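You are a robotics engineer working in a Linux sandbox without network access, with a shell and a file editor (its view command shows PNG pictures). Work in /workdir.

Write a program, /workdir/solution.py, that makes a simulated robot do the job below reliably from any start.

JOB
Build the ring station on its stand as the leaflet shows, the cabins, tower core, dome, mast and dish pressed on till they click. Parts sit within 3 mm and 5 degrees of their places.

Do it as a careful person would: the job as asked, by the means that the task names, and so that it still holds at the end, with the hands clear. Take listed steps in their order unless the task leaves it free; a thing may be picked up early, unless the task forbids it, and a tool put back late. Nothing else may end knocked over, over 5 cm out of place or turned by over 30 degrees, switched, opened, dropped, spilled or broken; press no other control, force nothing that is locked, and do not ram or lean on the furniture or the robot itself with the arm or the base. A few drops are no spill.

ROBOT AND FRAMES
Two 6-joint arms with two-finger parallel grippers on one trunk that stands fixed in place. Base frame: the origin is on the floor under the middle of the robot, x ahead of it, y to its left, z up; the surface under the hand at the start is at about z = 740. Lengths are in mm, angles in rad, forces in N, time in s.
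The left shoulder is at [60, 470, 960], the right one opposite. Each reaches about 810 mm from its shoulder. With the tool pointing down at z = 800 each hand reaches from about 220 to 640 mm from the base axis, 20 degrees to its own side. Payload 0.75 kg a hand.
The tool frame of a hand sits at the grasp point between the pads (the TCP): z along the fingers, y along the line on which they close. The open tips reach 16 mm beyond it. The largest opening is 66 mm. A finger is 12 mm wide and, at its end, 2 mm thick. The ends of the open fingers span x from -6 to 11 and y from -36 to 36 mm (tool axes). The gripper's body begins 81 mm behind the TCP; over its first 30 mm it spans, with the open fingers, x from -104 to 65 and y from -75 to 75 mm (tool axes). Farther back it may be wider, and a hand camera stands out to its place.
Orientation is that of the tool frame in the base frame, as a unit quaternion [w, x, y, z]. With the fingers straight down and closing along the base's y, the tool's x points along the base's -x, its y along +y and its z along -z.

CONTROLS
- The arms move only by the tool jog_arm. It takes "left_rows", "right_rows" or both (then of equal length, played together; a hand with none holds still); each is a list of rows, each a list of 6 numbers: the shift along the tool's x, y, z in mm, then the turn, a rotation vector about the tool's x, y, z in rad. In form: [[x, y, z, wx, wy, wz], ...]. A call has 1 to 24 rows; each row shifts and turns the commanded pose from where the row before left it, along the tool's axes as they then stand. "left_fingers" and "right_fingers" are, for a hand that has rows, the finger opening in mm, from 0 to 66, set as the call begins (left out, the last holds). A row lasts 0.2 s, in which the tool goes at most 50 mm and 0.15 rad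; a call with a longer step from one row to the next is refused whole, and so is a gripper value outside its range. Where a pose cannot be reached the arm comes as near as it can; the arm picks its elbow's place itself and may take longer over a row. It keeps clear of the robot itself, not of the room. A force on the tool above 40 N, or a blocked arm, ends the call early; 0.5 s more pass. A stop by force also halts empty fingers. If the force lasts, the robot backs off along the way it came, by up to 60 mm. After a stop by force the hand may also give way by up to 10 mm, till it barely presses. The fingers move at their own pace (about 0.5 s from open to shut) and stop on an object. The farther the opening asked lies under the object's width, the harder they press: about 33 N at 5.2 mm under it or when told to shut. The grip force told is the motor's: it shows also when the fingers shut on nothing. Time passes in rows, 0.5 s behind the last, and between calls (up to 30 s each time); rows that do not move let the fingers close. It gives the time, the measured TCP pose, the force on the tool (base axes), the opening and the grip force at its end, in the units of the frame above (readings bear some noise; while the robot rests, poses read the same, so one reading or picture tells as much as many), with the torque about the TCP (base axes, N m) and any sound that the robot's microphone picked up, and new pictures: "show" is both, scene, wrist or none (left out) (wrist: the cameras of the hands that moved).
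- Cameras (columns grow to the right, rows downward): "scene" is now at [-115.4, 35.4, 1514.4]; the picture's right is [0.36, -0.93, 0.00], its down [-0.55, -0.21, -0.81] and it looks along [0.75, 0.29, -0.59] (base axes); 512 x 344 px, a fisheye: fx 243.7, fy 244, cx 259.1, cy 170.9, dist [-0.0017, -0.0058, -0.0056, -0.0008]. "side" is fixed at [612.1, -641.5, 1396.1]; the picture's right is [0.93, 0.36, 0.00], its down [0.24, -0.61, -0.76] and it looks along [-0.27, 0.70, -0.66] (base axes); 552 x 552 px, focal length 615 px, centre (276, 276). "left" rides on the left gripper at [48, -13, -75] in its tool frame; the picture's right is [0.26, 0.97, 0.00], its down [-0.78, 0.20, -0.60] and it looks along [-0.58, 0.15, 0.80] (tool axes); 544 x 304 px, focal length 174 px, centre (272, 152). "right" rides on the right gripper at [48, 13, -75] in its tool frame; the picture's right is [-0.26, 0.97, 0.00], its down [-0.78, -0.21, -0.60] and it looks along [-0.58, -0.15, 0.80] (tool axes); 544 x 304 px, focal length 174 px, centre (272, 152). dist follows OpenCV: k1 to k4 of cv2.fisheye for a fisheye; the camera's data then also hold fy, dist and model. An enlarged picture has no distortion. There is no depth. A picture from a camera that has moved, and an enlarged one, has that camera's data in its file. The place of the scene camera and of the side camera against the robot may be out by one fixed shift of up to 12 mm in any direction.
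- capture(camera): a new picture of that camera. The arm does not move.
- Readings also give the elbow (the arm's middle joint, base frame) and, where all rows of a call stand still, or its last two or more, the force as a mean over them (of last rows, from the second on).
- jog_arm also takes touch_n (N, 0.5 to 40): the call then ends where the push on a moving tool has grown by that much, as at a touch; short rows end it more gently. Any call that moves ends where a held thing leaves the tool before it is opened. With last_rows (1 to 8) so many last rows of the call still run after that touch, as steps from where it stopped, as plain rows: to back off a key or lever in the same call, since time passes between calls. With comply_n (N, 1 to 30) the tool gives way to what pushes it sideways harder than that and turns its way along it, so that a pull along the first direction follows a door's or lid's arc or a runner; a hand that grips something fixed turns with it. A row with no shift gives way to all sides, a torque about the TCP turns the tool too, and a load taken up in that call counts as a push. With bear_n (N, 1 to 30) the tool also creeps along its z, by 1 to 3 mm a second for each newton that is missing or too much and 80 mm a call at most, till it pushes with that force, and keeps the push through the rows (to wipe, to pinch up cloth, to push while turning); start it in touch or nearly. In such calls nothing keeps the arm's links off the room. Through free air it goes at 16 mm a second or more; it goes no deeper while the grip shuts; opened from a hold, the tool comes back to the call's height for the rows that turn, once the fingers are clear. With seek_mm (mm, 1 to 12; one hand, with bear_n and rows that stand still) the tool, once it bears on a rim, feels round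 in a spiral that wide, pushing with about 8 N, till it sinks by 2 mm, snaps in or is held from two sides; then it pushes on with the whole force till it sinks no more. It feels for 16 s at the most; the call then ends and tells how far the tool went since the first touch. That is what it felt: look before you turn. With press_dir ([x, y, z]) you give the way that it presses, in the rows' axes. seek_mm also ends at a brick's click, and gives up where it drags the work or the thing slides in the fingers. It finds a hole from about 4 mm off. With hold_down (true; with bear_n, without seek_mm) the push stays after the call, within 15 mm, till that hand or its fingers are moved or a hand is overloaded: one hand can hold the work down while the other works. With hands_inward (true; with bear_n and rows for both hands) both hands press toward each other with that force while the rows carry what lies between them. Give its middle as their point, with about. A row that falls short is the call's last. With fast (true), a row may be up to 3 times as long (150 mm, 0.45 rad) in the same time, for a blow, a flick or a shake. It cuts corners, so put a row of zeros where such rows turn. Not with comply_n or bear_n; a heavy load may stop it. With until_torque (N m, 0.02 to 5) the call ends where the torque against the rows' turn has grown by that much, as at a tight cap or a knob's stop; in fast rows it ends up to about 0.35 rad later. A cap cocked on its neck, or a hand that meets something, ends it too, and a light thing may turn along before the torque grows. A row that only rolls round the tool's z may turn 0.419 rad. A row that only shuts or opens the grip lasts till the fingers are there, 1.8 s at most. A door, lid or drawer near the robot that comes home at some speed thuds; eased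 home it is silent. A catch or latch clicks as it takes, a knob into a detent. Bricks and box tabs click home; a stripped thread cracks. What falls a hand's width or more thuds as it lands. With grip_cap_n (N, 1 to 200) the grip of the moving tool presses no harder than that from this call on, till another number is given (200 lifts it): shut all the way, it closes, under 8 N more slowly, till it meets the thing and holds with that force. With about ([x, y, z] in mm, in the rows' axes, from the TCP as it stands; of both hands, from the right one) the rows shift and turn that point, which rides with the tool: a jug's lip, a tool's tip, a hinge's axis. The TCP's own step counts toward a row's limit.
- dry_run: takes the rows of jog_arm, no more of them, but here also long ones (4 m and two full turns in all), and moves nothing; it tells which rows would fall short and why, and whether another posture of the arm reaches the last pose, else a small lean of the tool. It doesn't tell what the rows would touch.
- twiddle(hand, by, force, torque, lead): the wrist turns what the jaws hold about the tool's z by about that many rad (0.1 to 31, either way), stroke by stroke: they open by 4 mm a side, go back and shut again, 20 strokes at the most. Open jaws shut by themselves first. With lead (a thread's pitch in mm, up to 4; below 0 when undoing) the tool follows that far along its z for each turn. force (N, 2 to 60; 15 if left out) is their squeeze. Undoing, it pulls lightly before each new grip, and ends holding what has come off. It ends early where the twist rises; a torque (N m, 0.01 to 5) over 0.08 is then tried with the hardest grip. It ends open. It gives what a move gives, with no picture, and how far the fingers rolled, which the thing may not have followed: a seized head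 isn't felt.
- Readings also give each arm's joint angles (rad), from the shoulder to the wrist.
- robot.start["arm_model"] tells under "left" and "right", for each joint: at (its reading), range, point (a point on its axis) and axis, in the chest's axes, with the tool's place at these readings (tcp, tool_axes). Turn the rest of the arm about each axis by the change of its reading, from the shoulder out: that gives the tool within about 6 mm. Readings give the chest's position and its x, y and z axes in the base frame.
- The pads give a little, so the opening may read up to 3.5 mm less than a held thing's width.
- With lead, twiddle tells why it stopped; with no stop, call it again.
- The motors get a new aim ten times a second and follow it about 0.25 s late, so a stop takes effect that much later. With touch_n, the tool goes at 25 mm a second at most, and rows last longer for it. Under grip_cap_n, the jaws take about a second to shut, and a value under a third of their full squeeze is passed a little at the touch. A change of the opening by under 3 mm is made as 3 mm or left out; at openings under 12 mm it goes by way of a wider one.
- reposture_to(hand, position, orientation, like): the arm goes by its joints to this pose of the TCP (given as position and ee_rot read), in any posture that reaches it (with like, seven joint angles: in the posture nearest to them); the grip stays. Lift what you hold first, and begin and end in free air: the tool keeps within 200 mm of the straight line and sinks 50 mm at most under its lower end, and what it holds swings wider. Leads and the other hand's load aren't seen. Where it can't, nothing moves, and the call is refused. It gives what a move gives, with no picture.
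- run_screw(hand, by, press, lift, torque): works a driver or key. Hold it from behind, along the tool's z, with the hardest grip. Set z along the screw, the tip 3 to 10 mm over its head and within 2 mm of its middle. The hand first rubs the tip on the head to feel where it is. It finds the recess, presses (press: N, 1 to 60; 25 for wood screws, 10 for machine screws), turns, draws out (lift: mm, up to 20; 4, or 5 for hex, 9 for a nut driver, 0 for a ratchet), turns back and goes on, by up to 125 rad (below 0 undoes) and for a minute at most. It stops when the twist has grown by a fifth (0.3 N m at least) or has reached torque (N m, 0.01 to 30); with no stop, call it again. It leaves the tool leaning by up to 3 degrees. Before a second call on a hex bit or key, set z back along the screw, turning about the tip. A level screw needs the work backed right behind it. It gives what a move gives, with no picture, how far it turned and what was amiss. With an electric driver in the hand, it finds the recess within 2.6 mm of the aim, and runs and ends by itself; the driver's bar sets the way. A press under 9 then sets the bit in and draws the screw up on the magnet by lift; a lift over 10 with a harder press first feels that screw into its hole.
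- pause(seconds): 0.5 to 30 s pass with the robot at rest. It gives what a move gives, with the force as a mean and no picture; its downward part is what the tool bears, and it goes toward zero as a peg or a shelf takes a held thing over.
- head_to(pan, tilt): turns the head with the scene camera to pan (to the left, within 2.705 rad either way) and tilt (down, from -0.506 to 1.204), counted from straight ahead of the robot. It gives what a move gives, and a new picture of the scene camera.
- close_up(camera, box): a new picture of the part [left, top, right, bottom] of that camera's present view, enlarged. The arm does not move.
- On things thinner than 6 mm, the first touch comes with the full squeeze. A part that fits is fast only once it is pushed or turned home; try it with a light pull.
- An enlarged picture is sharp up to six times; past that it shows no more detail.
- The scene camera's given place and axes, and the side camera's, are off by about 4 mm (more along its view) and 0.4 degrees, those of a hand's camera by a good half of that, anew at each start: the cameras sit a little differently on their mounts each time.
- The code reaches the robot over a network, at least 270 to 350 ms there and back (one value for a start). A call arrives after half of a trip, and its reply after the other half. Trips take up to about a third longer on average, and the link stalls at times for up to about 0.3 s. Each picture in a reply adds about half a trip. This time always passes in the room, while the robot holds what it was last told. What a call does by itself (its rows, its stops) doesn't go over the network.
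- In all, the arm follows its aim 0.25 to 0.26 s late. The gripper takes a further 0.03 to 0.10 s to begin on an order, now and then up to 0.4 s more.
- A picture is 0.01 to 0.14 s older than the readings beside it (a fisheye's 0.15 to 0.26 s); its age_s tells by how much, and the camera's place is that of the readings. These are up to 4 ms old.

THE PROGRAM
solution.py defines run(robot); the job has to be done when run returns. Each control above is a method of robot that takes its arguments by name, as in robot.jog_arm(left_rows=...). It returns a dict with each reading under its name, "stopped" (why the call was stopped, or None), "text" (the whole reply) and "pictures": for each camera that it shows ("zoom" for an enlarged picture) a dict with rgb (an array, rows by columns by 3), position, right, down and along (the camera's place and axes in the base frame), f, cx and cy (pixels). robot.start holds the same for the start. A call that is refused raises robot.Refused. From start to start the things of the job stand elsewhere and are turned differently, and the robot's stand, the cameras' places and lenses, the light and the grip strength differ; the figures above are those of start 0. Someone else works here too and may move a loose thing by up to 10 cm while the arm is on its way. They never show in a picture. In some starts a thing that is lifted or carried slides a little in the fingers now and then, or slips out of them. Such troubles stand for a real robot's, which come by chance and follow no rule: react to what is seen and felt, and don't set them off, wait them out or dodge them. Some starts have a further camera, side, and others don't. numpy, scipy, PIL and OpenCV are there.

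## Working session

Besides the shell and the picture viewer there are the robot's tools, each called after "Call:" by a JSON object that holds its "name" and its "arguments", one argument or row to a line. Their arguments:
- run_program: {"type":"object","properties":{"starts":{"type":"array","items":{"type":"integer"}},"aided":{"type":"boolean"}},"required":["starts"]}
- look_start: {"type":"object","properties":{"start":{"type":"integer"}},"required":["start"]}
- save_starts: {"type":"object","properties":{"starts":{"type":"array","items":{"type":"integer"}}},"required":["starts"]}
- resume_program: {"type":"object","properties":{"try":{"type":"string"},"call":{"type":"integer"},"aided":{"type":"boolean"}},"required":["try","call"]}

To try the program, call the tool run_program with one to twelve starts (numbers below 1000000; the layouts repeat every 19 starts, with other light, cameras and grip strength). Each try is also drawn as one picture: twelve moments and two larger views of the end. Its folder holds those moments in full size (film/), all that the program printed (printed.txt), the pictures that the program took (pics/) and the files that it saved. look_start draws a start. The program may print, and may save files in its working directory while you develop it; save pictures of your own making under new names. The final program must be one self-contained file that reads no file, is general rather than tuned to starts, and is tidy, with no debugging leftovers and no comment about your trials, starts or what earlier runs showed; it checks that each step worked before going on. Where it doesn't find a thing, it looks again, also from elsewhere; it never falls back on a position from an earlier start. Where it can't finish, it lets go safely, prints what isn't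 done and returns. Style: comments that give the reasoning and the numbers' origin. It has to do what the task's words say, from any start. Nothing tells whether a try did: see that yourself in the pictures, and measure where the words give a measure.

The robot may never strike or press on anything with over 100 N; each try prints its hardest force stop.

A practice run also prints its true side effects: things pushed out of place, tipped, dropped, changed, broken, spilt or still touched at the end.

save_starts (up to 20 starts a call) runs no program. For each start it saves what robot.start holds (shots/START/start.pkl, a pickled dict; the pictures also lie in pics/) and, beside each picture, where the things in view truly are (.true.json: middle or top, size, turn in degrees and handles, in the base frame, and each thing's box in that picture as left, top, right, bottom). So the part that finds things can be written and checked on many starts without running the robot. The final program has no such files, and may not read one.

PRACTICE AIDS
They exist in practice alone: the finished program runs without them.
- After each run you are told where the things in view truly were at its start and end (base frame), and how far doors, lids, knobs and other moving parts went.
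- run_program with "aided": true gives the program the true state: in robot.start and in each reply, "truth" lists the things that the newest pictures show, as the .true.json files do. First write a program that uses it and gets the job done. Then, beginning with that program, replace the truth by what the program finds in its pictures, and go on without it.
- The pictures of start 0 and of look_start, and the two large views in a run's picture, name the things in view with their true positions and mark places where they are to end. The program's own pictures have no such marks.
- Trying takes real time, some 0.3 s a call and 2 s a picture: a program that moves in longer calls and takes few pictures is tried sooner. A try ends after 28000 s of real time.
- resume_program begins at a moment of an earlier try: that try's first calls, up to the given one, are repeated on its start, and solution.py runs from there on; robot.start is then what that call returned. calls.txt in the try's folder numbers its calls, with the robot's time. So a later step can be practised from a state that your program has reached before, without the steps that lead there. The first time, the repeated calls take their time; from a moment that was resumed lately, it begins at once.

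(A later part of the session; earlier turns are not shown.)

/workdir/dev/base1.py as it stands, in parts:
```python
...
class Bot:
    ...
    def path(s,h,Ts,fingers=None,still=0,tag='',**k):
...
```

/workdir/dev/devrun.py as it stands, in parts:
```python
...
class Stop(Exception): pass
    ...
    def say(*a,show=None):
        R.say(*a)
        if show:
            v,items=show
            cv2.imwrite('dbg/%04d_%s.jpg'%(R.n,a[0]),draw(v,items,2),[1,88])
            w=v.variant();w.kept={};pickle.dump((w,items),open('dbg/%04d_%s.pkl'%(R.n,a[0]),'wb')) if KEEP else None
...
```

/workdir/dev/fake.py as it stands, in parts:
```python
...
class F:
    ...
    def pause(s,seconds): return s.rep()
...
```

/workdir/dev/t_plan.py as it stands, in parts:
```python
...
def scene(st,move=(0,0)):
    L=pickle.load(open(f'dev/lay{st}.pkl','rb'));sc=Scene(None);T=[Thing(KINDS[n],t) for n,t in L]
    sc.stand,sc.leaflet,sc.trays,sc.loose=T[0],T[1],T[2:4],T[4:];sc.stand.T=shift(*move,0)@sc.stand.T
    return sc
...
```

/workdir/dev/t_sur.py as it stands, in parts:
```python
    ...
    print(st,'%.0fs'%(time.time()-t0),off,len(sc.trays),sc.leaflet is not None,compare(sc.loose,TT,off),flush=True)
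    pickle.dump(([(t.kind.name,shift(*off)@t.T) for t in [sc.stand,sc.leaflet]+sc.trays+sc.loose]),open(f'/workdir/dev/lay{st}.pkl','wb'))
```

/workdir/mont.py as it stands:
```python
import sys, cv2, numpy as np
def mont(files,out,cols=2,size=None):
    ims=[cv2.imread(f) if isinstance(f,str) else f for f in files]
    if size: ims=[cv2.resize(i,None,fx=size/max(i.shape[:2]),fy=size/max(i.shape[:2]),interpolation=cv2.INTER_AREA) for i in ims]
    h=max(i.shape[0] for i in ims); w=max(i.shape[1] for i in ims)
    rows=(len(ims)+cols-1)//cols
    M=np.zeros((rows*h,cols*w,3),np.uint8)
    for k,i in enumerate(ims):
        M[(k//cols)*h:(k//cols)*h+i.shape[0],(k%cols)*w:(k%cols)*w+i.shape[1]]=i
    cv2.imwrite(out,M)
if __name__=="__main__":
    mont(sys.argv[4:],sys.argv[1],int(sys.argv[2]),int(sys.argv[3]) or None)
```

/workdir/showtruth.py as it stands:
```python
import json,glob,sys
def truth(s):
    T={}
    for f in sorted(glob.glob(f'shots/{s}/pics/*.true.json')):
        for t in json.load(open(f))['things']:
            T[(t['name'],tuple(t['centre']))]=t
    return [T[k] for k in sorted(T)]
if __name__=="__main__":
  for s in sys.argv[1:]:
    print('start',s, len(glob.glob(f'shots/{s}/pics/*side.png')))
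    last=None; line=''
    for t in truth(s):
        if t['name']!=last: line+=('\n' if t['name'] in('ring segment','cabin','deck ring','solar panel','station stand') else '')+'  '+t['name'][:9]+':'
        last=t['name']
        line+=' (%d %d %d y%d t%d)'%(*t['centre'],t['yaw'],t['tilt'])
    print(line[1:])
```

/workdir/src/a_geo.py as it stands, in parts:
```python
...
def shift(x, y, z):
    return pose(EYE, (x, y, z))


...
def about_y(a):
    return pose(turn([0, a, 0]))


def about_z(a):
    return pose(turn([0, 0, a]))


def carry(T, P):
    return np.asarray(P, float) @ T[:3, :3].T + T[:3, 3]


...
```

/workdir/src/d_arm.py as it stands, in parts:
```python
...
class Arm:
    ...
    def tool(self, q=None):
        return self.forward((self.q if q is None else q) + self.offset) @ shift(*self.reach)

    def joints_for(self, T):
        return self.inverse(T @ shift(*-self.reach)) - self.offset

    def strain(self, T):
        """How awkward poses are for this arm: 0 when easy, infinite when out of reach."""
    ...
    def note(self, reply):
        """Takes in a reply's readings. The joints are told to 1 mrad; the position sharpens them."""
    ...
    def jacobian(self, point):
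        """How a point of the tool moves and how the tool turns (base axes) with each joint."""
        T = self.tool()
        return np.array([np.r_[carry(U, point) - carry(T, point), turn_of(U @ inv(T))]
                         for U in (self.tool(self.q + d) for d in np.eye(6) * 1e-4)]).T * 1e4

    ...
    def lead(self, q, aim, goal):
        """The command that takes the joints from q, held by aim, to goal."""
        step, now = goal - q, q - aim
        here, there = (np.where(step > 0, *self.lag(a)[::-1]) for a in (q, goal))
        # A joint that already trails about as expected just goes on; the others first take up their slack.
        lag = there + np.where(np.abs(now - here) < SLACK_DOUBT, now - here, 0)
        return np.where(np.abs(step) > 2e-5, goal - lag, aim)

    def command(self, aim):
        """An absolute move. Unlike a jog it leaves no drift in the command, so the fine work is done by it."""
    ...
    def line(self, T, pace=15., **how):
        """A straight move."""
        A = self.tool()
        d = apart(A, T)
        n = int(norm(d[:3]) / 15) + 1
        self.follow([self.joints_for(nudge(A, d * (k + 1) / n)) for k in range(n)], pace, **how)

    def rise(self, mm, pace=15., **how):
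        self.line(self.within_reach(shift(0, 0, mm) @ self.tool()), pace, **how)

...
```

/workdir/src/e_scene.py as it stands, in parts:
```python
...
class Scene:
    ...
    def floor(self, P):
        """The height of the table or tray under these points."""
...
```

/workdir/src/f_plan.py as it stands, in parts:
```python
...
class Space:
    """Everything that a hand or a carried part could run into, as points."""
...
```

View /workdir/start0/pics/000_scene.png

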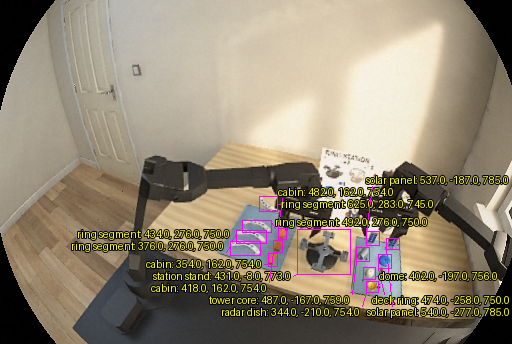

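View /workdir/start0/pics/000_side.png

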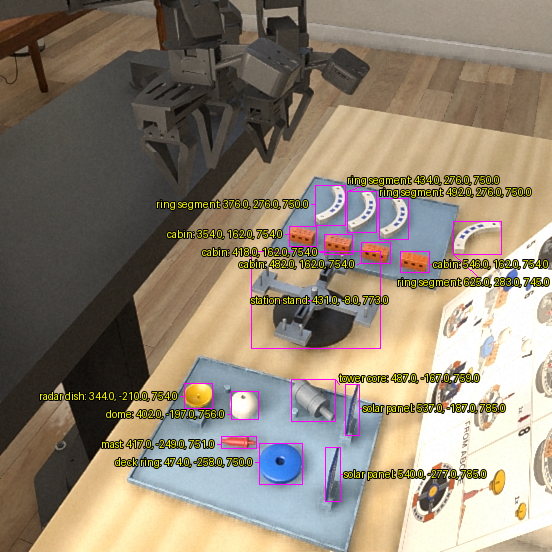

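```bash
cd /workdir && cat dev/rec.py dev/dv.py; ls runs | tail -30; ls pics | head -40; ls runs/017_start8 runs/017_start8/dbg | head -80
```

```text
"""dev only: wraps the robot, logs calls to calls.log, keeps the last truth"""
import numpy as np, time, pickle, os
class Rec:
    def __init__(s,robot):
        s.r=robot;s.start=robot.start;s.Refused=robot.Refused;s.truth={};s.f=open('log.txt','a');s.t=0;s.n=0;s.take(robot.start)
    def take(s,r):
        if r.get('truth'): s.last_truth=r['truth']
        s.t=r.get('time_s',s.t)
    def say(s,*a):
        print('%6.1f #%d'%(s.t,s.n),*a,file=s.f,flush=True)
    def __getattr__(s,name):
        fn=getattr(s.r,name)
        def call(**k):
            r=fn(**k);s.n+=1;s.take(r)
            if name!='close_up':
                ex=[l for l in r['text'].split('\n') if not l.startswith(('left joints','right joints','left_','right_','time_s','chest','head pan')) and l.strip()]
                if ex: s.say('   >',name,{a:b for a,b in k.items() if 'rows' not in a and a!='show'},' / '.join(ex)[:400])
            return r
        return call
import sys,pickle,time,os
os.environ.setdefault('OMP_NUM_THREADS','1');os.environ.setdefault('OPENBLAS_NUM_THREADS','1')
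sys.path[:0]=['/workdir/src','/workdir']
from c_vis import *
import mont
np.set_printoptions(precision=2,suppress=True,linewidth=200)
NAME={'station stand':'stand','ring segment':'segment','cabin':'cabin','tower core':'core','deck ring':'deck','dome':'dome','mast':'mast','radar dish':'dish','solar panel':'panel'}
def draw(view,items,up=1,most=900):
    I=cv2.resize(view.rgb[...,::-1],None,fx=up,fy=up,interpolation=cv2.INTER_CUBIC).copy()
    for k,(shape,T) in enumerate(items):
        c=Contour(shape,T,view,most)
        for x,y in (c.u+.5)*up: I[int(y),int(x)]=[(0,255,0),(255,0,255),(0,255,255),(255,255,0)][k%4]
    return I
def nominal(h):
    sg=1 if h=='right' else -1
    R=np.array([[-.257*sg,-.776,-.576],[.966,-.206*sg,-.153*sg],[0,-.596,.803]]);return pose(Rotation.from_matrix(R).as_matrix(),[47.65,12.7*sg,-74.8])
def truth_poses(t):
    k=NAME[t['name']];y=rad(t['yaw']);c=shift(*t['centre'])
    if k=='stand': return [shift(*t['centre'][:2],740)@about_z(y)]
    if k=='segment': return [c@about_z(y+np.pi/2)@shift(8,0,-5)]
    if k=='cabin': return [c@about_z(y+np.pi/2)@shift(0,0,-9)]
    h=t['size'][2]
    if t['tilt']>30: return [c@about_z(y+j*np.pi/12)@about_y(rad(t['tilt']))@shift(0,0,-h/2) for j in (range(24) if k=='mast' else (0,6,12,18))]
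    return [c@about_z(y)@shift(0,0,-h/2)]
def compare(things,TT,off=(0,0,0)):
    out=[]
    for t in TT:
        k=NAME[t['name']];c=np.array(t['centre'])
        C=[x for x in things if x.kind.name==k]
        if k=='stand': continue
        if not C: out.append(k+' MISSING');continue
        x=min(C,key=lambda x:norm(x.centre-c));d=x.centre+off-c;tilt=np.degrees(np.arccos(x.T[2,2]))
        out.append('%s %.2f d%.0f z%.0f t%.0f%s'%(k[:3],getattr(x,'merit',0),norm(d[:2]),d[2],tilt-t['tilt'],' BAD' if norm(d)>7 or abs(tilt-t['tilt'])>15 else ''))
    return '|'.join(out)
005_start1
005_start4
005_start8
006_start0
006_start3
006_start8
007_start0
007_start1
007_start2
007_start3
007_start4
007_start5
007_start6
007_start7
007_start8
007_start9
008_start1
009_start1
010_start2
011_start2
012_start2
013_start0
014_start3
014_start4
015_start0
016_start0
017_start0
017_start3
017_start6
017_start8
runs/017_start8:
calls.txt
ck121.pkl
ck148.pkl
ck169.pkl
ck200.pkl
ck244.pkl
ck265.pkl
ck307.pkl
ck356.pkl
ck400.pkl
ck431.pkl
ck458.pkl
ck49.pkl
ck508.pkl
ck514.pkl
ck520.pkl
ck568.pkl
ck614.pkl
ck631.pkl
ck79.pkl
dbg
film
film.png
log.txt
pics
printed.txt
solution.py

runs/017_start8/dbg:
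0051_inspect.jpg
0051_inspect.pkl
0066_station.jpg
0066_station.pkl
0073_station.jpg
0073_station.pkl
0079_placed.jpg
0079_placed.pkl
0079_station.jpg
0079_station.pkl
0081_inspect.jpg
0081_inspect.pkl
0094_station.jpg
0094_station.pkl
0101_station.jpg
0101_station.pkl
0107_station.jpg
0107_station.pkl
0109_station.jpg
0109_station.pkl
0115_station.jpg
0115_station.pkl
0121_placed.jpg
0121_placed.pkl
0121_station.jpg
0121_station.pkl
0123_inspect.jpg
0123_inspect.pkl
0135_station.jpg
0135_station.pkl
0142_station.jpg
0142_station.pkl
0148_placed.jpg
0148_placed.pkl
0148_station.jpg
0148_station.pkl
0150_inspect.jpg
0150_inspect.pkl
0173_inspect.jpg
0173_inspect.pkl
0187_station.jpg
0187_station.pkl
0194_station.jpg
0194_station.pkl
0200_placed.jpg
0200_placed.pkl
0200_station.jpg
0200_station.pkl
0203_inspect.jpg
0203_inspect.pkl
```

```bash
cd /workdir && for s in 0 3 6 8; do echo == $s; grep -n -E "checkpoint|TROUBLE|pressed|heard" runs/017_start$s/log.txt | sed -E 's/ +/ /g' | cut -c1-190; done
```

```text
== 0
17: 120.5 #49 == checkpoint segment 0 cpu 18
41: 186.3 #92 == checkpoint segment 1 cpu 25
46: 211.9 #105 TROUBLE the segment was not caught
47: 215.9 #112 == checkpoint segment 1 cpu 33
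71: 286.2 #160 == checkpoint segment 2 cpu 38
89: 340.1 #193 == checkpoint segment 3 cpu 42
96: 370.9 #209 TROUBLE a move was refused (it found no way there; nothing moved)
== 3
17: 116.3 #46 == checkpoint segment 0 cpu 18
41: 187.6 #94 == checkpoint segment 1 cpu 26
59: 244.4 #128 == checkpoint segment 2 cpu 32
83: 311.6 #176 == checkpoint segment 3 cpu 37
91: 348.9 #191 TROUBLE stopped (left hand): the arm was blocked (hand on the robot's body); the commanded pose is now the measured one
== 6
17: 104.2 #47 == checkpoint segment 0 cpu 18
22: 133.9 #62 TROUBLE the segment was not caught
23: 138.3 #69 == checkpoint segment 0 cpu 28
47: 212.1 #117 == checkpoint segment 1 cpu 35
65: 267.9 #152 == checkpoint segment 2 cpu 39
89: 341.0 #201 == checkpoint segment 3 cpu 43
95: 377.8 #221 == checkpoint segment 3 cpu 47
113: 436.2 #258 == checkpoint cabin 4 cpu 50
125: 483.6 #281 pressed 10 [-1.83 -0.31 -8.93 0.02 0.65 -0.25] [-11.2 16. 11.8]
126: 486.0 #282 pressed 20 [-2.41 0.07 -8.74 0.13 0.95 -0.33] [-9.9 10.7 21.9]
127: 488.5 #283 pressed 30 [-6.11 0.46 -3.57 0.65 1.57 -0.23] [-10. 11.9 27.3]
128: 491.9 #285 TROUBLE the arm fell short
129: 499.2 #293 == checkpoint cabin 4 cpu 56
136: 540.9 #314 > reposture_to {'hand': 'left', 'position': [418.7367256528589, 15.043115364057979, 828.1388304351631], 'orientation': [np.float64(-0.05784756982981628), np.float64(0.9873114
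151: 570.1 #338 pressed 10 [ -3.27 4.87 -20.15 1.27 1.17 0.15] [-4.3 5.9 12. ]
152: 572.6 #339 pressed 20 [ -3.72 5.7 -20.03 1.52 1.3 0.11] [-2.5 -0.3 23.1]
153: 575.0 #340 pressed 30 [ -6.55 8.17 -19.72 2.49 2.22 -0.03] [-1.8 -1.5 31.9]
154: 578.5 #342 TROUBLE the arm fell short
155: 585.9 #350 == checkpoint cabin 4 cpu 63
162: 620.9 #368 > jog_arm {} heard: pop
163: 621.9 #369 > reposture_to {'hand': 'left', 'position': [420.5410429080273, 18.371007131855297, 829.0825708849922], 'orientation': [np.float64(-0.05387166343654073), np.float64(-0.684352
164: 623.0 #370 > reposture_to {'hand': 'left', 'position': [416.3028059970999, 24.61149603776309, 810.04651238222], 'orientation': [np.float64(-0.05249492566634972), np.float64(-0.687065377
165: 624.0 #371 > reposture_to {'hand': 'left', 'position': [413.6562533260315, 26.126839020436748, 820.3076175714789], 'orientation': [np.float64(-0.05478874259973412), np.float64(-0.686824
169: 630.9 #378 > reposture_to {'hand': 'left', 'position': [425.8489767450363, 29.979915856874612, 840.5986448214437], 'orientation': [np.float64(-0.06331150901749513), np.float64(-0.680969
181: 651.4 #395 pressed 10 [ -1.47 4.12 -12.91 1.29 0.72 0.12] [-0.2 -0.3 11.9]
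182: 653.8 #396 pressed 20 [ -3.26 7. -12.97 2.08 1.15 -0.06] [-2.4 2.2 22. ]
183: 656.2 #397 pressed 30 [ -3.09 17.8 -14.13 4.17 2.14 -0.85] [-7. 3.1 31.7]
184: 659.9 #399 TROUBLE the arm fell short
185: 664.9 #406 == checkpoint core 4 cpu 74
203: 728.0 #444 pressed 10 [ -1.28 -0.71 -11.73 0.59 0.52 -0.15] [ -5.4 -14.7 11.8]
204: 730.5 #445 pressed 20 [ -3.68 -1.19 -10.73 1.19 1.37 -0.22] [ -8.5 -17.2 21.5]
206: 732.6 #446 pressed 30 [-9.88 0.96 -5.53 1.55 2.02 0.38] [-1.3 0.8 1.6]
211: 736.0 #449 == checkpoint deck 5 cpu 76
276: 803.8 #498 == checkpoint dome 6 cpu 78
323: 852.7 #533 pressed 10 [-6.56 -5.05 -0.15 -1.55 1.46 0.09] [ 4.9 6.1 12.8]
325: 855.1 #534 pressed 20 [-12.09 -9.3 3.17 -3.15 2.69 0.28] [ 5.8 6.8 18.6]
327: 857.5 #535 pressed 30 [-8.98 -6.97 35.33 -2.87 2.37 0.38] [-0.9 -1.5 26. ]
330: 861.2 #537 TROUBLE the arm fell short
332: 866.6 #544 == checkpoint dome 6 cpu 90
333: 866.6 #544 TROUBLE no way to fit the dome
334: 866.6 #550 == checkpoint dome 6 cpu 98
335: 866.6 #550 TROUBLE no way to fit the dome
336: 866.6 #556 == checkpoint mast 6 cpu 107
360: 943.0 #576 == checkpoint mast 6 cpu 110
415: 995.7 #617 pressed 10 [ 0.47 1.94 30.29 0.25 0.15 -0.29] [-9.7 -6.3 4.3]
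417: 998.1 #618 pressed 20 [-5.36 -0.18 41.78 1.04 -1.87 0.67] [-14.9 -10. 24. ]
419: 999.9 #619 pressed 30 [-7.53 -1.49 40.75 1.47 -3.33 1.03] [2.3 0.9 0.8]
424:1003.5 #622 == checkpoint dish 7 cpu 112
463:1046.3 #651 pressed 10 [-2.25 0.56 31.11 0.12 0. 0.63] [1.7 1.5 3. ]
465:1048.7 #652 pressed 20 [-4.64 3.87 78.92 0.24 0.13 0.98] [1.4 1.5 3.5]
467:1051.2 #653 pressed 30 [-10.57 -3.16 91.09 -1.95 1.63 1.04] [-7.5 -8.8 28.5]
470:1054.8 #655 TROUBLE the arm fell short
472:1060.4 #662 == checkpoint dish 7 cpu 126
473:1060.4 #662 TROUBLE no way to fit the dish
474:1060.4 #668 == checkpoint dish 7 cpu 138
475:1060.4 #668 TROUBLE no way to fit the dish
476:1060.4 #674 == checkpoint panel 7 cpu 149
540:1170.8 #722 == checkpoint panel 8 cpu 152
== 8
17: 120.8 #49 == checkpoint segment 0 cpu 19
32: 171.7 #79 == checkpoint segment 1 cpu 26
56: 233.1 #121 == checkpoint segment 2 cpu 31
71: 277.2 #148 == checkpoint segment 3 cpu 34
77: 316.0 #169 == checkpoint segment 3 cpu 39
92: 371.5 #200 == checkpoint cabin 4 cpu 42
113: 434.7 #239 pressed 10 [ 1.14 -1.02 -0.26 -0.28 -0.15 0.25] [-0.9 1.4 8.4]
114: 437.1 #240 > jog_arm {'bear_n': 20, 'press_dir': [-0.1890418206666934, -0.04518457498162715, 0.9809289190470181]} heard: snap
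115: 437.1 #240 pressed 20 [ 0.59 -0.89 1.29 -0.07 0.24 0.38] [-4.9 6.8 21.4]
116: 439.6 #241 pressed 30 [-5.05 0.01 13.03 0.69 1.08 0.53] [-6.2 8.3 23.4]
121: 443.0 #244 == checkpoint cabin 5 cpu 48
138: 464.1 #257 TROUBLE the cabin was not caught
141: 471.4 #265 == checkpoint cabin 5 cpu 52
182: 524.1 #296 pressed 10 [-0.43 -0.24 -7.25 0.19 0.05 0.32] [-2.8 6.7 12.5]
183: 526.6 #297 > jog_arm {'bear_n': 20, 'press_dir': [-0.2755854146864692, -0.01060884102732995, 0.9612180458689608]} heard: snap / stops so far: 1, the hardest at 40 N
184: 526.6 #297 pressed 20 [ 0.32 1.29 -0.12 0.66 -0.1 -0.24] [-6.1 12.7 19.9]
186: 529.1 #298 pressed 30 [ 1.68 7.01 7.06 1.82 0.32 -0.45] [-4.6 12.8 28.2]
189: 532.8 #300 TROUBLE the arm fell short
191: 538.1 #307 == checkpoint cabin 5 cpu 58
249: 608.6 #351 pressed 10 [ -0.43 6.32 -17.67 1.4 0.32 0.01] [-6. 7.1 12.3]
251: 611.1 #352 pressed 20 [ -0.36 7.45 -17.12 1.74 0.42 0.04] [-3.7 7.1 21.9]
253: 613.5 #353 pressed 30 [ 6.96 17.13 -13.63 3.45 0.81 0.54] [-6.8 9.4 30.6]
258: 617.1 #356 == checkpoint cabin 6 cpu 61
301: 670.4 #389 pressed 10 [-4.32 -0.06 1.2 -0.26 0.44 -0.09] [-6.5 -7.1 11. ]
303: 672.9 #390 pressed 20 [-9.74 -2.31 4.32 -1.23 1.35 -0.14] [-7.4 -9. 20.4]
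305: 675.3 #391 pressed 30 [-21.82 -5. 11.46 -2.79 3.07 0.93] [-5.9 -8.2 27.5]
308: 680.3 #393 TROUBLE the arm fell short
310: 685.4 #400 == checkpoint core 6 cpu 68
344: 736.3 #426 pressed 10 [-1.59 0.14 -1.39 -0.54 0.36 -0.25] [-14.1 -11.2 12.3]
346: 738.7 #427 pressed 20 [-2.38 -0.32 -1.44 -1.27 0.1 -0.42] [-16.5 -15.4 21.3]
348: 740.3 #428 pressed 30 [-2.81 -0.26 -2.06 -1.79 -0.08 -0.64] [-1.3 -3. 2.4]
353: 744.0 #431 == checkpoint deck 7 cpu 70
390: 788.7 #458 == checkpoint dome 8 cpu 72
441: 845.1 #497 pressed 10 [-1.94 -2.29 -2.59 -0.46 0.68 -0.18] [ 2. 1.2 11.9]
442: 847.6 #498 > jog_arm {'bear_n': 20, 'press_dir': [0.0210038106245529, 0.0037922996521296917, 0.9997722032556198]} heard: snap / stops so far: 2, the hardest at 40 N
443: 847.6 #498 pressed 20 [-2.25 -3.39 -0.63 -0.83 0.99 0.06] [-3.2 -4.1 22.7]
445: 850.0 #499 pressed 30 [-2.48 -4.58 1.33 -1.16 1.25 0.02] [-4.4 -6.3 33. ]
447: 854.6 #501 > jog_arm {} heard: snap / stops so far: 2, the hardest at 40 N
448: 854.6 #501 TROUBLE the arm fell short
450: 859.7 #508 == checkpoint dome 8 cpu 80
451: 859.7 #508 TROUBLE no way to fit the dome
452: 859.7 #514 == checkpoint dome 8 cpu 85
453: 859.7 #514 TROUBLE no way to fit the dome
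454: 859.7 #520 == checkpoint mast 8 cpu 88
511: 938.9 #563 pressed 10 [-6.73 4.46 4.71 0.44 0.58 0.64] [ -2.6 -11. 12.3]
513: 941.3 #564 pressed 20 [-7.3 4.13 4.53 0.77 1.44 1.1 ] [ -7.7 -16.3 21.5]
515: 943.4 #565 pressed 30 [-7.87 1.94 3.31 1.08 1.94 1.19] [-0.9 -3. 1. ]
520: 947.1 #568 == checkpoint dish 9 cpu 90
575:1001.5 #609 pressed 10 [-1.43 -4.55 15.13 -1.45 1.16 -0.37] [2.9 3.6 2.6]
577:1004.0 #610 pressed 20 [-7.05 -8.71 26.82 -3. 2.49 -0.06] [ 2.1 1.4 21.1]
579:1006.4 #611 pressed 30 [-23.32 -15.7 40.97 -5.64 5.16 0.31] [12. 9.9 21.7]
580:1007.6 #612 > jog_arm {'right_fingers': 44.0} heard: thud / stops so far: 4, the hardest at 40 N / stopped in row 1 (right hand): the force on the tool passed its limit at 40 N (the read
584:1009.8 #614 == checkpoint panel 10 cpu 92
596:1029.6 #624 TROUBLE stopped (right hand): the force on the tool passed its limit at 53 N (the readings are from after the stop); the commanded pose is now the measured one
598:1034.1 #631 == checkpoint panel 10 cpu 105
602:1065.0 #634 TROUBLE the arm fell short
```

```bash
cd /workdir && python3 showtruth.py 8 && cat > solution.py <<'EOF'
import sys; sys.path[:0]=['/workdir/src','/workdir/dev']
import devrun,pickle
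from h_build import *
def hook(b,R):
    arm=b.arms[1];sp=Space(b.scene);D=[]
    def rec(tag):
        r=arm.reply;D.append((tag,arm.aim.copy(),arm.q.copy(),np.r_[r['right_wrist_force'],r['right_wrist_torque']],arm.jacobian(np.zeros(3)),arm.tool()))
    K=np.array([300,300,300,130,130,130.])
    cands=[(x,y) for x in range(340,520,10) for y in range(-260,-60,10) if sp.tree.query((x,y,750))[0]>32]
    for want,lean,yaw in(((340,-230),0,0.3),((480,-60),.5,-.6)):
        x,y=min(cands,key=lambda c:norm(np.subtract(c,want)))
        z=float(b.scene.floor((x,y,0)));a=np.arctan2(y+470,x-60)
        T=shift(x,y,z)@about_z(a)@about_y(-lean)@about_z(yaw)@DOWN@shift(*-TIP)
        R.say('spot',x,y,z,sp.gap(shift(0,0,5)@T,0,0),arm.strain(T))
        if sp.gap(shift(0,0,5)@T,0,0)<2: continue
        b.travel(arm,shift(0,0,30)@T,0);rec('air')
        for h in(15,8,4,2,0,-2):
            arm.line(shift(0,0,h)@T,3);rec('h%d'%h)
        a0=arm.aim.copy();J=arm.jacobian(TIP)[:3]/1000
        for F in[(0,0,-5),(0,0,-10),(0,0,-15),(0,0,-20),(4,0,-20),(-4,0,-20),(0,4,-20),(0,-4,-20),(0,0,-20),(0,0,-10),(0,0,0)]:
            arm.command(a0+J.T@np.array(F)/K);rec(str(F))
        arm.rise(30);rec('up')
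    pickle.dump(D,open('press.pkl','wb'))
def run(robot):
    devrun.run(robot,resume='/workdir/runs/017_start8/ck49.pkl',hook=hook)
EOF
```

```text
start 8 1
  cabin: (277 136 754 y11 t0) (368 112 754 y-90 t0) (432 112 754 y-90 t0) (496 112 754 y-90 t0)
  deck ring: (413 -337 750 y-88 t0)  dome: (356 -303 756 y-90 t0)  mast: (307 -376 751 y-134 t96)  radar dis: (441 -258 754 y-27 t0)
  ring segm: (326 226 750 y-90 t0) (384 226 750 y-90 t0) (442 226 750 y-90 t0) (610 261 745 y-104 t0)
  solar pan: (483 -247 785 y-88 t2) (487 -337 785 y-88 t2)
  station s: (398 -57 773 y-97 t0)  tower cor: (371 -245 759 y15 t90)
```

Call:
{"name": "resume_program", "arguments": {
  "try": "017_start8",
  "call": 49,
  "aided": true
}}

```text
start 8: the program ran to its end; ended at 156 s after 19 calls; force stops 0; side effects: none; picture: runs/018_start8/film.png
truly, at the start (base frame, mm): station stand middle [398.0, -57.0, 773.0], turned -97.0 degrees; ring segment middle [610.0, 261.0, 745.0], turned -104.0 degrees; cabin middle [496.0, 112.0, 754.0], turned -90.0 degrees; ring segment middle [442.0, 226.0, 750.0], turned -90.0 degrees; cabin middle [432.0, 112.0, 754.0], turned -90.0 degrees; ring segment middle [384.0, 226.0, 750.0], turned -90.0 degrees; cabin middle [368.0, 112.0, 754.0], turned -90.0 degrees; ring segment middle [326.0, 226.0, 750.0], turned -90.0 degrees; cabin middle [277.0, 136.0, 754.0], turned 11.0 degrees; deck ring middle [413.0, -337.0, 750.0], turned -88.0 degrees; solar panel middle [483.0, -247.0, 785.0], turned -88.0 degrees; solar panel middle [487.0, -337.0, 785.0], turned -88.0 degrees; tower core middle [371.0, -245.0, 759.0], turned 15.0 degrees; dome middle [356.0, -303.0, 756.0], turned -90.0 degrees; mast middle [307.0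, -376.0, 751.0], turned -134.0 degrees; radar dish middle [441.0, -258.0, 754.0], turned -27.0 degrees
truly, at the end (base frame, mm): station stand middle [398.0, -57.0, 773.0], turned -97.0 degrees; ring segment middle [610.0, 261.0, 745.0], turned -104.0 degrees; cabin middle [496.0, 112.0, 754.0], turned -90.0 degrees; ring segment middle [442.0, 226.0, 750.0], turned -90.0 degrees; cabin middle [432.0, 112.0, 754.0], turned -90.0 degrees; ring segment middle [384.0, 226.0, 750.0], turned -90.0 degrees; cabin middle [368.0, 112.0, 754.0], turned -90.0 degrees; ring segment middle [326.0, 226.0, 750.0], turned -90.0 degrees; cabin middle [277.0, 136.0, 754.0], turned 11.0 degrees; deck ring middle [413.0, -337.0, 750.0], turned -88.0 degrees; solar panel middle [483.0, -247.0, 785.0], turned -88.0 degrees; solar panel middle [487.0, -337.0, 785.0], turned -88.0 degrees; tower core middle [371.0, -245.0, 759.0], turned 15.0 degrees; dome middle [356.0, -303.0, 756.0], turned -90.0 degrees; mast middle [307.0, -376.0, 751.0], turned -134.0 degrees; radar dish middle [441.0, -258.0, 754.0], turned -27.0 degrees
```

```bash
cd /workdir && cut -c1-200 runs/018_start8/log.txt; cat > dev/t_press.py <<'EOF'
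from dv import *
D=pickle.load(open(sys.argv[1],'rb'))
np.set_printoptions(precision=1)
for tag,aim,q,W,J,T in D:
    J=J.copy();J[:3]/=1000;tau=J.T@W
    print('%-12s'%tag,'q-aim',(q-aim)*1e3,'tau',np.round(tau,2).tolist(),'F',W[:3],'p',carry(T,[3.65,0,15.6]))
A=np.array([(q-aim) for tag,aim,q,W,J,T in D]);B=np.array([(J*np.r_[[1e-3]*3,[1]*3][:,None]).T@W for tag,aim,q,W,J,T in D])
for j in range(6):
    k,c=np.polyfit(A[:,j],B[:,j],1);print(j,'K %.0f c %.2f res %.2f'%(k,c,np.std(B[:,j]-k*A[:,j]-c)))
EOF
python3 dev/t_press.py runs/018_start8/press.pkl
```

```text
 121.1 #49 spot 340 -170 740.0 6.5 7.824636100294664e-06
 155.8 #68 spot 500 -70 740.0 -8.269901193418068 1.785183414469615
 155.8 #68 end cpu 1
air          q-aim [ -3.2 -11.   -4.9  -9.9   4.7   5.3] tau [-0.01, -1.32, -1.25, 0.01, -0.23, -0.02] F [1.4 1.4 2.8] p [ 345.2 -167.4  778.5]
h15          q-aim [ -2.5  -8.2  -4.2 -17.6   0.   14.3] tau [-0.13, -1.57, -1.24, -0.03, -0.15, 0.02] F [1.3 1.  3.5] p [ 345.2 -167.5  760.8]
h8           q-aim [  1.5  -6.9  -3.4 -15.9   1.    8.3] tau [0.39, -1.0, -0.32, -0.01, 0.12, -0.09] F [-0.9  0.1  2.7] p [ 345.  -168.5  753. ]
h4           q-aim [ -2.9  -9.   -2.9 -20.8   2.   17.3] tau [-0.04, -1.31, -1.15, -0.13, -0.21, -0.07] F [1.4 1.1 2.7] p [ 345.1 -168.6  749.8]
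h2           q-aim [ -2.6 -10.4   0.8 -20.8  -5.2  17.3] tau [-0.28, -1.73, -1.3, -0.13, -0.17, -0.01] F [1.6 0.7 3.8] p [ 345.2 -168.2  747.6]
h0           q-aim [  1.7 -10.5   5.  -15.9  -6.    8.3] tau [0.29, -1.17, -0.77, 0.03, -0.1, -0.03] F [0.  0.9 2.6] p [ 346.3 -166.8  746.9]
h-2          q-aim [ -3.8  -9.5  -1.4 -20.8  -4.5  15.3] tau [-0.05, -1.63, -1.36, -0.07, -0.22, -0.01] F [1.5 1.4 3.4] p [ 346.  -168.1  743.7]
(0, 0, -5)   q-aim [-6.5 -7.  -3.2 -2.2 -5.2 -5.8] tau [-0.35, -4.93, -2.55, -0.24, -0.17, -0.04] F [ 0.9 -0.4 11.5] p [ 343.1 -169.   739.4]
(0, 0, -10)  q-aim [ -7.1 -13.3  -8.   -0.4  -3.   -6.8] tau [-0.5, -6.88, -3.96, -0.21, -0.37, -0.0] F [ 2.2  0.6 15.7] p [ 343.1 -168.9  739.5]
(0, 0, -15)  q-aim [ -5.  -20.  -11.5  -6.5  -3.2   0.2] tau [-0.62, -9.33, -5.26, -0.34, -0.42, -0.06] F [ 2.8  0.6 21.5] p [ 343.  -168.9  739.4]
(0, 0, -20)  q-aim [ -5.2 -26.4 -15.3  -6.1  -3.1  -1.8] tau [-0.95, -8.96, -4.22, -0.51, 0.02, -0.1] F [ 1.5 -2.1 21.7] p [ 343.1 -169.   739.2]
(4, 0, -20)  q-aim [ -2.  -24.5 -11.3  -1.    1.4  -3.7] tau [-0.03, -9.16, -3.42, -0.18, 0.72, -0.08] F [-1.8 -2.3 23.9] p [ 343.1 -169.   739.2]
(-4, 0, -20) q-aim [ -9.9 -28.3 -19.4  -7.6  -7.7  -1.9] tau [-0.46, -11.92, -7.5, -0.21, -1.01, -0.03] F [ 4.6  3.2 26.3] p [ 343.1 -168.9  739.2]
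(0, 4, -20)  q-aim [ -8.9 -24.2 -11.1  -9.6   1.8   0.2] tau [-0.94, -9.03, -3.89, -0.48, 0.28, -0.07] F [ 0.7 -2.8 22.5] p [ 343.1 -168.9  739.2]
(0, -4, -20) q-aim [ -1.1 -28.4 -19.9  -3.6  -7.3   0.3] tau [-0.19, -10.92, -6.61, -0.05, -0.76, 0.04] F [ 3.1  2.8 24.5] p [ 343.  -168.9  739.3]
(0, 0, -20)  q-aim [ -5.2 -26.  -16.3  -6.1  -1.6  -1.8] tau [-0.14, -9.51, -5.06, -0.24, -0.31, -0.08] F [ 1.3  0.6 22.2] p [ 343.1 -168.9  739.2]
(0, 0, -10)  q-aim [ -5.4 -12.3  -9.5  -5.9  -1.5  -1.8] tau [-0.17, -7.92, -4.55, -0.21, -0.46, -0.07] F [ 1.9  1.2 18. ] p [ 343.2 -168.9  739.3]
(0, 0, 0)    q-aim [-6.5  1.3 -2.5 -2.1 -1.1 -5.7] tau [-0.51, -3.04, -1.35, -0.3, -0.02, -0.07] F [ 0.6 -1.4  7.3] p [ 343.1 -169.   739.4]
up           q-aim [-1.5 32.5  9.  -0.1  1.4  0.3] tau [-0.07, 2.53, 1.38, -0.06, -0.07, -0.04] F [-0.1 -0.5 -6.3] p [ 341.2 -167.4  768.9]
0 K 89 c 0.11 res 0.21
1 K 253 c -1.98 res 2.39
2 K 276 c -0.97 res 0.82
3 K -8 c -0.25 res 0.14
4 K 61 c -0.07 res 0.29
5 K 1 c -0.05 res 0.04
```

```bash
cd /workdir && cat > dev/t_press2.py <<'EOF'
from dv import *
D=pickle.load(open(sys.argv[1],'rb'))[7:18]
A=[];y=[]
s=np.r_[[.7]*3,[.04]*3]
for tag,aim,q,W,J,T in D:
    J=J.copy();J[:3]/=1000;M=inv(J.T)
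    A.append(np.c_[M*(q-aim),M]/s[:,None]);y.append(W/s)
A=np.concatenate(A);y=np.concatenate(y)
x=np.linalg.lstsq(A,y,rcond=None)[0];sd=np.sqrt(np.diag(inv(A.T@A)))
print(x[:6],sd[:6],x[6:],np.std((y-A@x).reshape(-1,6),0)*s)
print(J)
EOF
python3 dev/t_press2.py runs/018_start8/press.pkl; python3 - <<'EOF'
import pickle
d=pickle.load(open('/workdir/shots/0/start.pkl','rb'))
print(d['arm_model']['right'])
EOF
```

```text
[ 22.39 117.92 112.75  10.45  28.81  -6.87] [13.64  6.5   5.96  5.26  3.41  4.45] [-0.31 -6.09 -3.08 -0.22 -0.15 -0.07] [1.19 1.47 3.1  0.14 0.12 0.04]
[[-0.3  -0.14 -0.29 -0.1  -0.14  0.  ]
 [ 0.28 -0.15 -0.31  0.09 -0.15 -0.  ]
 [ 0.   -0.42 -0.2  -0.   -0.   -0.  ]
 [-0.   -0.73 -0.73  0.46 -0.73  0.01]
 [ 0.    0.68  0.68  0.49  0.68  0.01]
 [ 1.   -0.   -0.   -0.74 -0.   -1.  ]]
{'at': [0.90234, 0.25901, 0.0, 1.28474, 0.00332, 1.61321, 0.89658], 'range': [[-3.05433, 3.05433], [-1.81514, 1.22173], [0.0, 0.0], [0.03491, 3.10669], [-3.05433, 3.05433], [-1.8326, 2.19911], [-3.05433, 3.05433]], 'point': [[60.0, -470.0, -48.1], [60.0, -470.0, 0.0], [60.0, -470.0, 0.0], [143.3, -364.5, 274.7], [267.2, -207.6, 280.1], [329.2, -129.2, 282.8], [327.9, -130.2, 178.1]], 'axis': [[0.0, 0.0, 1.0], [-0.7848, 0.6198, 0.0], [0.0, 0.0, 0.0], [-0.7848, 0.6198, 0.0], [0.6196, 0.7845, 0.027], [-0.7848, 0.6197, 0.0033], [-0.0122, -0.0101, -0.9999]], 'slides': [False, False, False, False, False, False, False], 'tcp': [326.8, -131.2, 83.1], 'tool_axes': [[-0.9999, -0.005, 0.0114], [-0.0051, 0.9999, -0.01], [-0.0114, -0.0101, -0.9999]]}
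```

```bash
cd /workdir && cat > solution.py <<'EOF'
import sys; sys.path[:0]=['/workdir/src','/workdir/dev']
import devrun,pickle
from h_build import *
def hook(b,R):
    arm=b.arms[1];sp=Space(b.scene);D=[]
    def rec(tag):
        for _ in range(2):
            r=R.pause(seconds=1.5);arm.note(r);D.append((tag,arm.aim.copy(),arm.q.copy(),np.r_[r['right_wrist_force'],r['right_wrist_torque']],arm.jacobian(np.zeros(3)),arm.tool()))
    K=np.array([100,250,300,60,130,130.])
    x,y,z=340,-170,740;a=np.arctan2(y+470,x-60)
    T=shift(x,y,z)@about_z(a)@about_z(.3)@DOWN@shift(*-TIP)
    b.travel(arm,shift(0,0,30)@T,0);arm.command(arm.aim);rec('air')
    for h in(15,8,4,2,0,-2):
        arm.command(arm.lead(arm.q,arm.aim,arm.joints_for(shift(0,0,h)@T)));rec('h%d'%h)
    a0=arm.aim.copy();J=arm.jacobian(TIP)[:3]/1000
    for F in(5,10,15,20,25,20):
        arm.command(a0+J.T@np.array([0,0,-F])/K);rec(str(F))
    a1=arm.aim.copy()
    for j,m in enumerate((20,10,8,25,12,60)):
        for s in(1,-1):
            arm.command(a1+np.eye(6)[j]*s*m*1e-3);rec('j%d %d'%(j,s))
    arm.rise(30);rec('up')
    pickle.dump(D,open('press.pkl','wb'))
def run(robot):
    devrun.run(robot,resume='/workdir/runs/017_start8/ck49.pkl',hook=hook)
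EOF
```

```text
(no output)
```

Call:
{"name": "resume_program", "arguments": {
  "try": "017_start8",
  "call": 49
}}

```text
start 8: the program ran to its end; ended at 277 s after 79 calls; force stops 0; side effects: none; picture: runs/019_start8/film.png
truly, at the start (base frame, mm): station stand middle [398.0, -57.0, 773.0], turned -97.0 degrees; ring segment middle [610.0, 261.0, 745.0], turned -104.0 degrees; cabin middle [496.0, 112.0, 754.0], turned -90.0 degrees; ring segment middle [442.0, 226.0, 750.0], turned -90.0 degrees; cabin middle [432.0, 112.0, 754.0], turned -90.0 degrees; ring segment middle [384.0, 226.0, 750.0], turned -90.0 degrees; cabin middle [368.0, 112.0, 754.0], turned -90.0 degrees; ring segment middle [326.0, 226.0, 750.0], turned -90.0 degrees; cabin middle [277.0, 136.0, 754.0], turned 11.0 degrees; deck ring middle [413.0, -337.0, 750.0], turned -88.0 degrees; solar panel middle [483.0, -247.0, 785.0], turned -88.0 degrees; solar panel middle [487.0, -337.0, 785.0], turned -88.0 degrees; tower core middle [371.0, -245.0, 759.0], turned 15.0 degrees; dome middle [356.0, -303.0, 756.0], turned -90.0 degrees; mast middle [307.0, -376.0, 751.0], turned -134.0 degrees; radar dish middle [441.0, -258.0, 754.0], turned -27.0 degrees
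truly, at the end (base frame, mm): station stand middle [398.0, -57.0, 773.0], turned -97.0 degrees; ring segment middle [610.0, 261.0, 745.0], turned -104.0 degrees; cabin middle [496.0, 112.0, 754.0], turned -90.0 degrees; ring segment middle [442.0, 226.0, 750.0], turned -90.0 degrees; cabin middle [432.0, 112.0, 754.0], turned -90.0 degrees; ring segment middle [384.0, 226.0, 750.0], turned -90.0 degrees; cabin middle [368.0, 112.0, 754.0], turned -90.0 degrees; ring segment middle [326.0, 226.0, 750.0], turned -90.0 degrees; cabin middle [277.0, 136.0, 754.0], turned 11.0 degrees; deck ring middle [413.0, -337.0, 750.0], turned -88.0 degrees; solar panel middle [483.0, -247.0, 785.0], turned -88.0 degrees; solar panel middle [487.0, -337.0, 785.0], turned -88.0 degrees; tower core middle [371.0, -245.0, 759.0], turned 15.0 degrees; dome middle [356.0, -303.0, 756.0], turned -90.0 degrees; mast middle [307.0, -376.0, 751.0], turned -134.0 degrees; radar dish middle [441.0, -258.0, 754.0], turned -27.0 degrees
```

```bash
cd /workdir && cut -c1-200 runs/019_start8/log.txt; python3 dev/t_press.py runs/019_start8/press.pkl | awk 'NR%2==0 || NR<4'
```

```text
 277.1 #128 end cpu 2
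air          q-aim [-1.2  6.2 -0.4 -3.   1.5  5.3] tau [0.12, -0.98, -0.45, -0.0, -0.06, 0.0] F [-0.5 -0.1  2.2] p [ 340.8 -169.3  770.4]
air          q-aim [-1.3  6.8  0.4 -2.   1.2  5.3] tau [-0.1, -0.67, -0.22, -0.06, 0.01, -0.01] F [-0.2 -0.6  1.6] p [ 340.4 -169.5  770. ]
h15          q-aim [ 4.1  5.7 -1.1 -6.1  5.8  8.3] tau [0.26, -1.37, -1.24, 0.01, -0.24, -0.03] F [0.9 1.8 2.8] p [ 340.4 -169.7  755.8]
h15          q-aim [ 4.1  6.  -0.3 -6.1  5.1  8.3] tau [0.14, -1.0, -0.78, -0.01, -0.07, -0.01] F [0.5 1.  2.3] p [ 340.2 -169.9  755.5]
h8           q-aim [ 4.7  6.5  0.3 -5.6  5.5  8.3] tau [-0.06, -1.39, -0.7, -0.03, 0.1, -0.0] F [0.3 0.1 3.6] p [ 339.9 -170.5  747.7]
h4           q-aim [ 2.7  9.8  3.4 -1.9  9.9  1.3] tau [0.09, 0.23, 1.51, -0.0, 0.94, 0.0] F [-3.  -2.9  1.7] p [ 341.2 -168.8  744.2]
h2           q-aim [-2.5  4.7  1.9  2.3 -0.2 -1.7] tau [-0.28, -1.02, -0.64, -0.02, 0.01, 0.03] F [0.9 0.1 2.5] p [ 340.7 -168.9  741.7]
h0           q-aim [2.4 4.3 3.7 2.3 0.1 5.3] tau [0.41, -1.64, -0.94, 0.16, 0.02, 0.02] F [-0.3  1.2  4. ] p [ 340.2 -170.   739.8]
h-2          q-aim [-2.6  2.4  7.6  0.6 11.6  3.3] tau [-0.55, -1.15, 2.45, -0.14, 1.84, 0.02] F [-5.4 -7.7  7.3] p [ 340.3 -169.9  739.5]
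5            q-aim [-2.  -5.7  4.8 -1.4 10.   1.3] tau [-0.7, -5.19, -0.84, -0.11, 1.25, 0.1] F [-2.1 -4.4 15.6] p [ 340.5 -169.8  739.4]
10           q-aim [ -2.3 -14.6   2.9  -1.6   8.    1.3] tau [-0.28, -7.43, -2.22, -0.02, 1.12, 0.07] F [-2.1 -3.  20.7] p [ 340.6 -169.9  739.3]
15           q-aim [ -2.3 -22.5  -0.4  -1.7   8.    1.3] tau [0.06, -8.64, -2.02, -0.03, 1.52, -0.02] F [-4.3 -4.5 24.6] p [ 340.6 -169.9  739.2]
20           q-aim [ -2.9 -30.5  -3.8   0.1   8.    1.3] tau [0.15, -11.0, -3.51, -0.04, 1.31, -0.04] F [-3.7 -3.6 29.8] p [ 340.5 -169.9  739.1]
25           q-aim [ -3.6 -38.1  -7.9   1.8   8.7  -1.7] tau [-0.04, -12.73, -3.46, -0.08, 1.77, -0.01] F [-5.4 -6.  35.1] p [ 340.6 -169.9  739. ]
20           q-aim [ -2.2 -28.8  -7.4  -1.7  13.4   1.3] tau [-0.07, -10.1, -2.14, 0.06, 1.68, 0.05] F [-5.8 -6.3 28.5] p [ 340.5 -169.9  739.2]
j0 1         q-aim [-21.7 -28.7  -7.6  -2.2  13.2   1.3] tau [-1.37, -11.04, -3.82, -0.33, 1.18, 0.11] F [-0.6 -5.1 29.5] p [ 340.5 -169.7  739.2]
j0 -1        q-aim [ 15.5 -28.6  -7.4   3.9  13.3  -3.7] tau [0.93, -11.27, -3.48, 0.21, 1.35, -0.11] F [-5.4 -2.9 30.5] p [ 340.6 -170.   739.1]
j1 1         q-aim [ -2.9 -38.6  -7.2   0.1  12.5   0.3] tau [-0.29, -13.63, -4.59, -0.07, 1.52, 0.02] F [-3.3 -4.5 36.6] p [ 340.6 -169.8  739.1]
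j1 -1        q-aim [ -1.1 -19.   -7.3  -5.   13.5   7.3] tau [-0.23, -8.74, -2.39, 0.06, 1.15, 0.08] F [-3.6 -4.4 23.9] p [ 340.5 -169.9  739.3]
j2 1         q-aim [ -1.9 -28.9 -15.   -2.2  12.7   3.3] tau [0.16, -11.65, -4.16, -0.02, 0.94, -0.03] F [-3.3 -3.1 30.4] p [ 340.5 -169.8  739.2]
j2 -1        q-aim [ -2.2 -27.1  -2.4  -2.3  17.4   3.3] tau [-0.14, -11.81, -2.87, -0.14, 2.11, -0.06] F [-5.1 -6.2 33.6] p [ 340.7 -169.9  739.1]
j3 1         q-aim [ -6.9 -28.2  -8.7 -13.2  15.   -6.7] tau [-0.92, -11.07, -3.63, -0.51, 1.35, -0.14] F [-1.3 -5.2 30. ] p [ 340.6 -169.8  739.2]
j3 -1        q-aim [  3.5 -28.8  -7.2   5.9  12.5   1.3] tau [0.64, -12.16, -4.89, 0.29, 0.88, 0.09] F [-3.  -0.6 31.5] p [ 340.8 -169.9  739.2]
j4 1         q-aim [ -3.4 -28.7  -7.5   1.9   1.3 -12.7] tau [0.31, -10.32, -3.83, -0.09, 0.7, -0.14] F [-2.8 -2.4 26.6] p [ 340.6 -169.8  739.2]
j4 -1        q-aim [ -3.7 -29.7  -5.7   1.8  21.8 -12.7] tau [-0.19, -12.58, -4.0, -0.18, 1.69, -0.08] F [-3.3 -4.5 34.5] p [ 340.8 -169.8  739.2]
j5 1         q-aim [ -2.  -29.7  -5.6  -2.2   9.9 -16.7] tau [-0.1, -11.16, -3.5, -0.17, 1.33, -0.11] F [-3.4 -4.4 30.2] p [ 340.5 -169.7  739.2]
j5 -1        q-aim [ -3.  -28.4  -8.2   0.   13.4   9.3] tau [-0.44, -9.62, -1.85, 0.02, 1.71, 0.13] F [-5.4 -6.9 27.4] p [ 340.9 -169.8  739.2]
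up           q-aim [-1.4 28.4 12.  -4.2 -3.8 -1.8] tau [-0.13, 1.39, -0.08, -0.12, -0.62, -0.05] F [ 1.9  1.4 -4.7] p [ 341.  -169.2  769.7]
1 K 266 c -3.29 res 1.01
3 K 25 c -0.03 res 0.14
5 K 7 c -0.01 res 0.06
```

```bash
cd /workdir && cat > dev/t_press3.py <<'EOF'
from dv import *
D=pickle.load(open('runs/019_start8/press.pkl','rb'))+pickle.load(open('runs/018_start8/press.pkl','rb'))[7:18]
D=[d for d in D if d[0]!='up']
X=np.array([d[2]-d[1] for d in D]);W=np.array([d[3] for d in D]);J=D[20][4].copy();J[:3]/=1000
A=np.c_[X,np.ones(len(X))];M=np.linalg.lstsq(A,W,rcond=None)[0]
print(M.T);print('res',np.std(W-A@M,0));print('JT M');print(J.T@M.T)
print('pairs',np.std(W[0:50:2]-W[1:50:2],0)/1.41)
for d,r in zip(D,W-A@M): print('%-12s'%d[0],(d[2]-d[1])*1e3,d[3],r[:3]) if d[0][0]=='h' else None
EOF
python3 dev/t_press3.py; sed -n 45,60p runs/019_start8/calls.txt | cut -c1-250
```

```text
[[-125.82  122.03 -211.77  -86.01 -161.89  -46.72   -0.11]
 [  88.05  125.49 -259.14   44.   -179.53  -27.36   -0.27]
 [ -11.25 -706.67   38.78   10.58  275.94  -49.96    6.72]
 [   0.18    4.18   -8.81    7.31   -3.36    5.01   -0.06]
 [   0.81   -3.52    7.93    1.45    7.59   -1.16    0.01]
 [   5.71   -1.32    1.45  -10.22   -1.91   -8.      0.  ]]
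res [1.24 1.38 1.45 0.12 0.11 0.04]
JT M
[[ 68.72  -2.95  -7.39  28.29  -3.43  -1.54  -0.04]
 [  9.38 251.36  64.35  -3.38 -57.07  26.88  -2.67]
 [ 11.58  62.19 145.85   4.62  54.81  27.58  -1.18]
 [ 16.64   0.8   -3.87  24.11   3.17   9.8   -0.04]
 [  4.59 -40.36  79.06   0.87  56.15   6.     0.11]
 [ -5.77   1.27  -1.34  10.19   1.99   8.01  -0.  ]]
pairs [0.48 0.56 0.48 0.02 0.02 0.02]
h15          [ 4.06  5.68 -1.09 -6.06  5.76  8.25] [ 0.9   1.8   2.8  -0.15  0.06  0.03] [ 1.39  2.24 -0.93]
h15          [ 4.09  6.   -0.31 -6.05  5.15  8.25] [ 0.5   1.    2.3  -0.15  0.06  0.01] [ 1.02  1.49 -1.07]
h8           [ 5.34  5.95 -0.46 -6.06  5.24  8.25] [ 0.7   0.2   2.8  -0.13  0.08 -0.01] [ 1.37  0.57 -0.61]
h8           [ 4.7   6.49  0.31 -5.64  5.55  8.25] [ 0.3   0.1   3.6  -0.12  0.1   0.  ] [1.07 0.69 0.45]
h4           [ 2.98  9.53  3.96 -1.78 10.31  1.25] [-3.4  -2.6   1.6  -0.11  0.05  0.04] [-1.67 -0.8  -1.27]
h4           [ 2.66  9.77  3.43 -1.88  9.92  1.25] [-3.   -2.9   1.7  -0.11  0.03  0.  ] [-1.52 -1.3  -0.88]
h2           [-2.79  4.84  0.13  2.17  1.95 -1.75] [ 1.7   0.9   4.4  -0.12  0.15 -0.04] [1.32 1.05 0.41]
h2           [-2.47  4.73  1.86  2.27 -0.18 -1.75] [ 0.9   0.1   2.5  -0.07  0.15 -0.03] [ 0.6   0.29 -1.04]
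h0           [ 2.76  3.73  3.19  2.42 -0.58  5.25] [ 0.2   0.8   2.9  -0.12  0.12 -0.06] [ 1.24  1.12 -0.88]
h0           [2.38 4.3  3.69 2.31 0.12 5.25] [-0.3   1.2   4.   -0.11  0.11 -0.02] [0.83 1.74 0.41]
h-2          [-2.82  1.59  9.12  0.47 10.98  3.25] [-5.4  -7.6   6.6   0.09 -0.1  -0.07] [-1.94 -2.88 -2.26]
h-2          [-2.56  2.41  7.65  0.55 11.64  3.25] [-5.4  -7.7   7.3   0.04 -0.01 -0.02] [-2.2  -3.37 -1.1 ]
45 109.7 s close_up
46 114.3 s jog_arm
47 114.7 s close_up
48 120.8 s jog_arm
49 121.1 s close_up
50 126.0 s jog_arm
51 127.1 s reposture_to
52 129.4 s pause
53 131.8 s pause
54 132.8 s reposture_to
55 135.2 s pause
56 137.5 s pause
57 138.6 s reposture_to
58 141.0 s pause
59 143.3 s pause
60 144.4 s reposture_to
```

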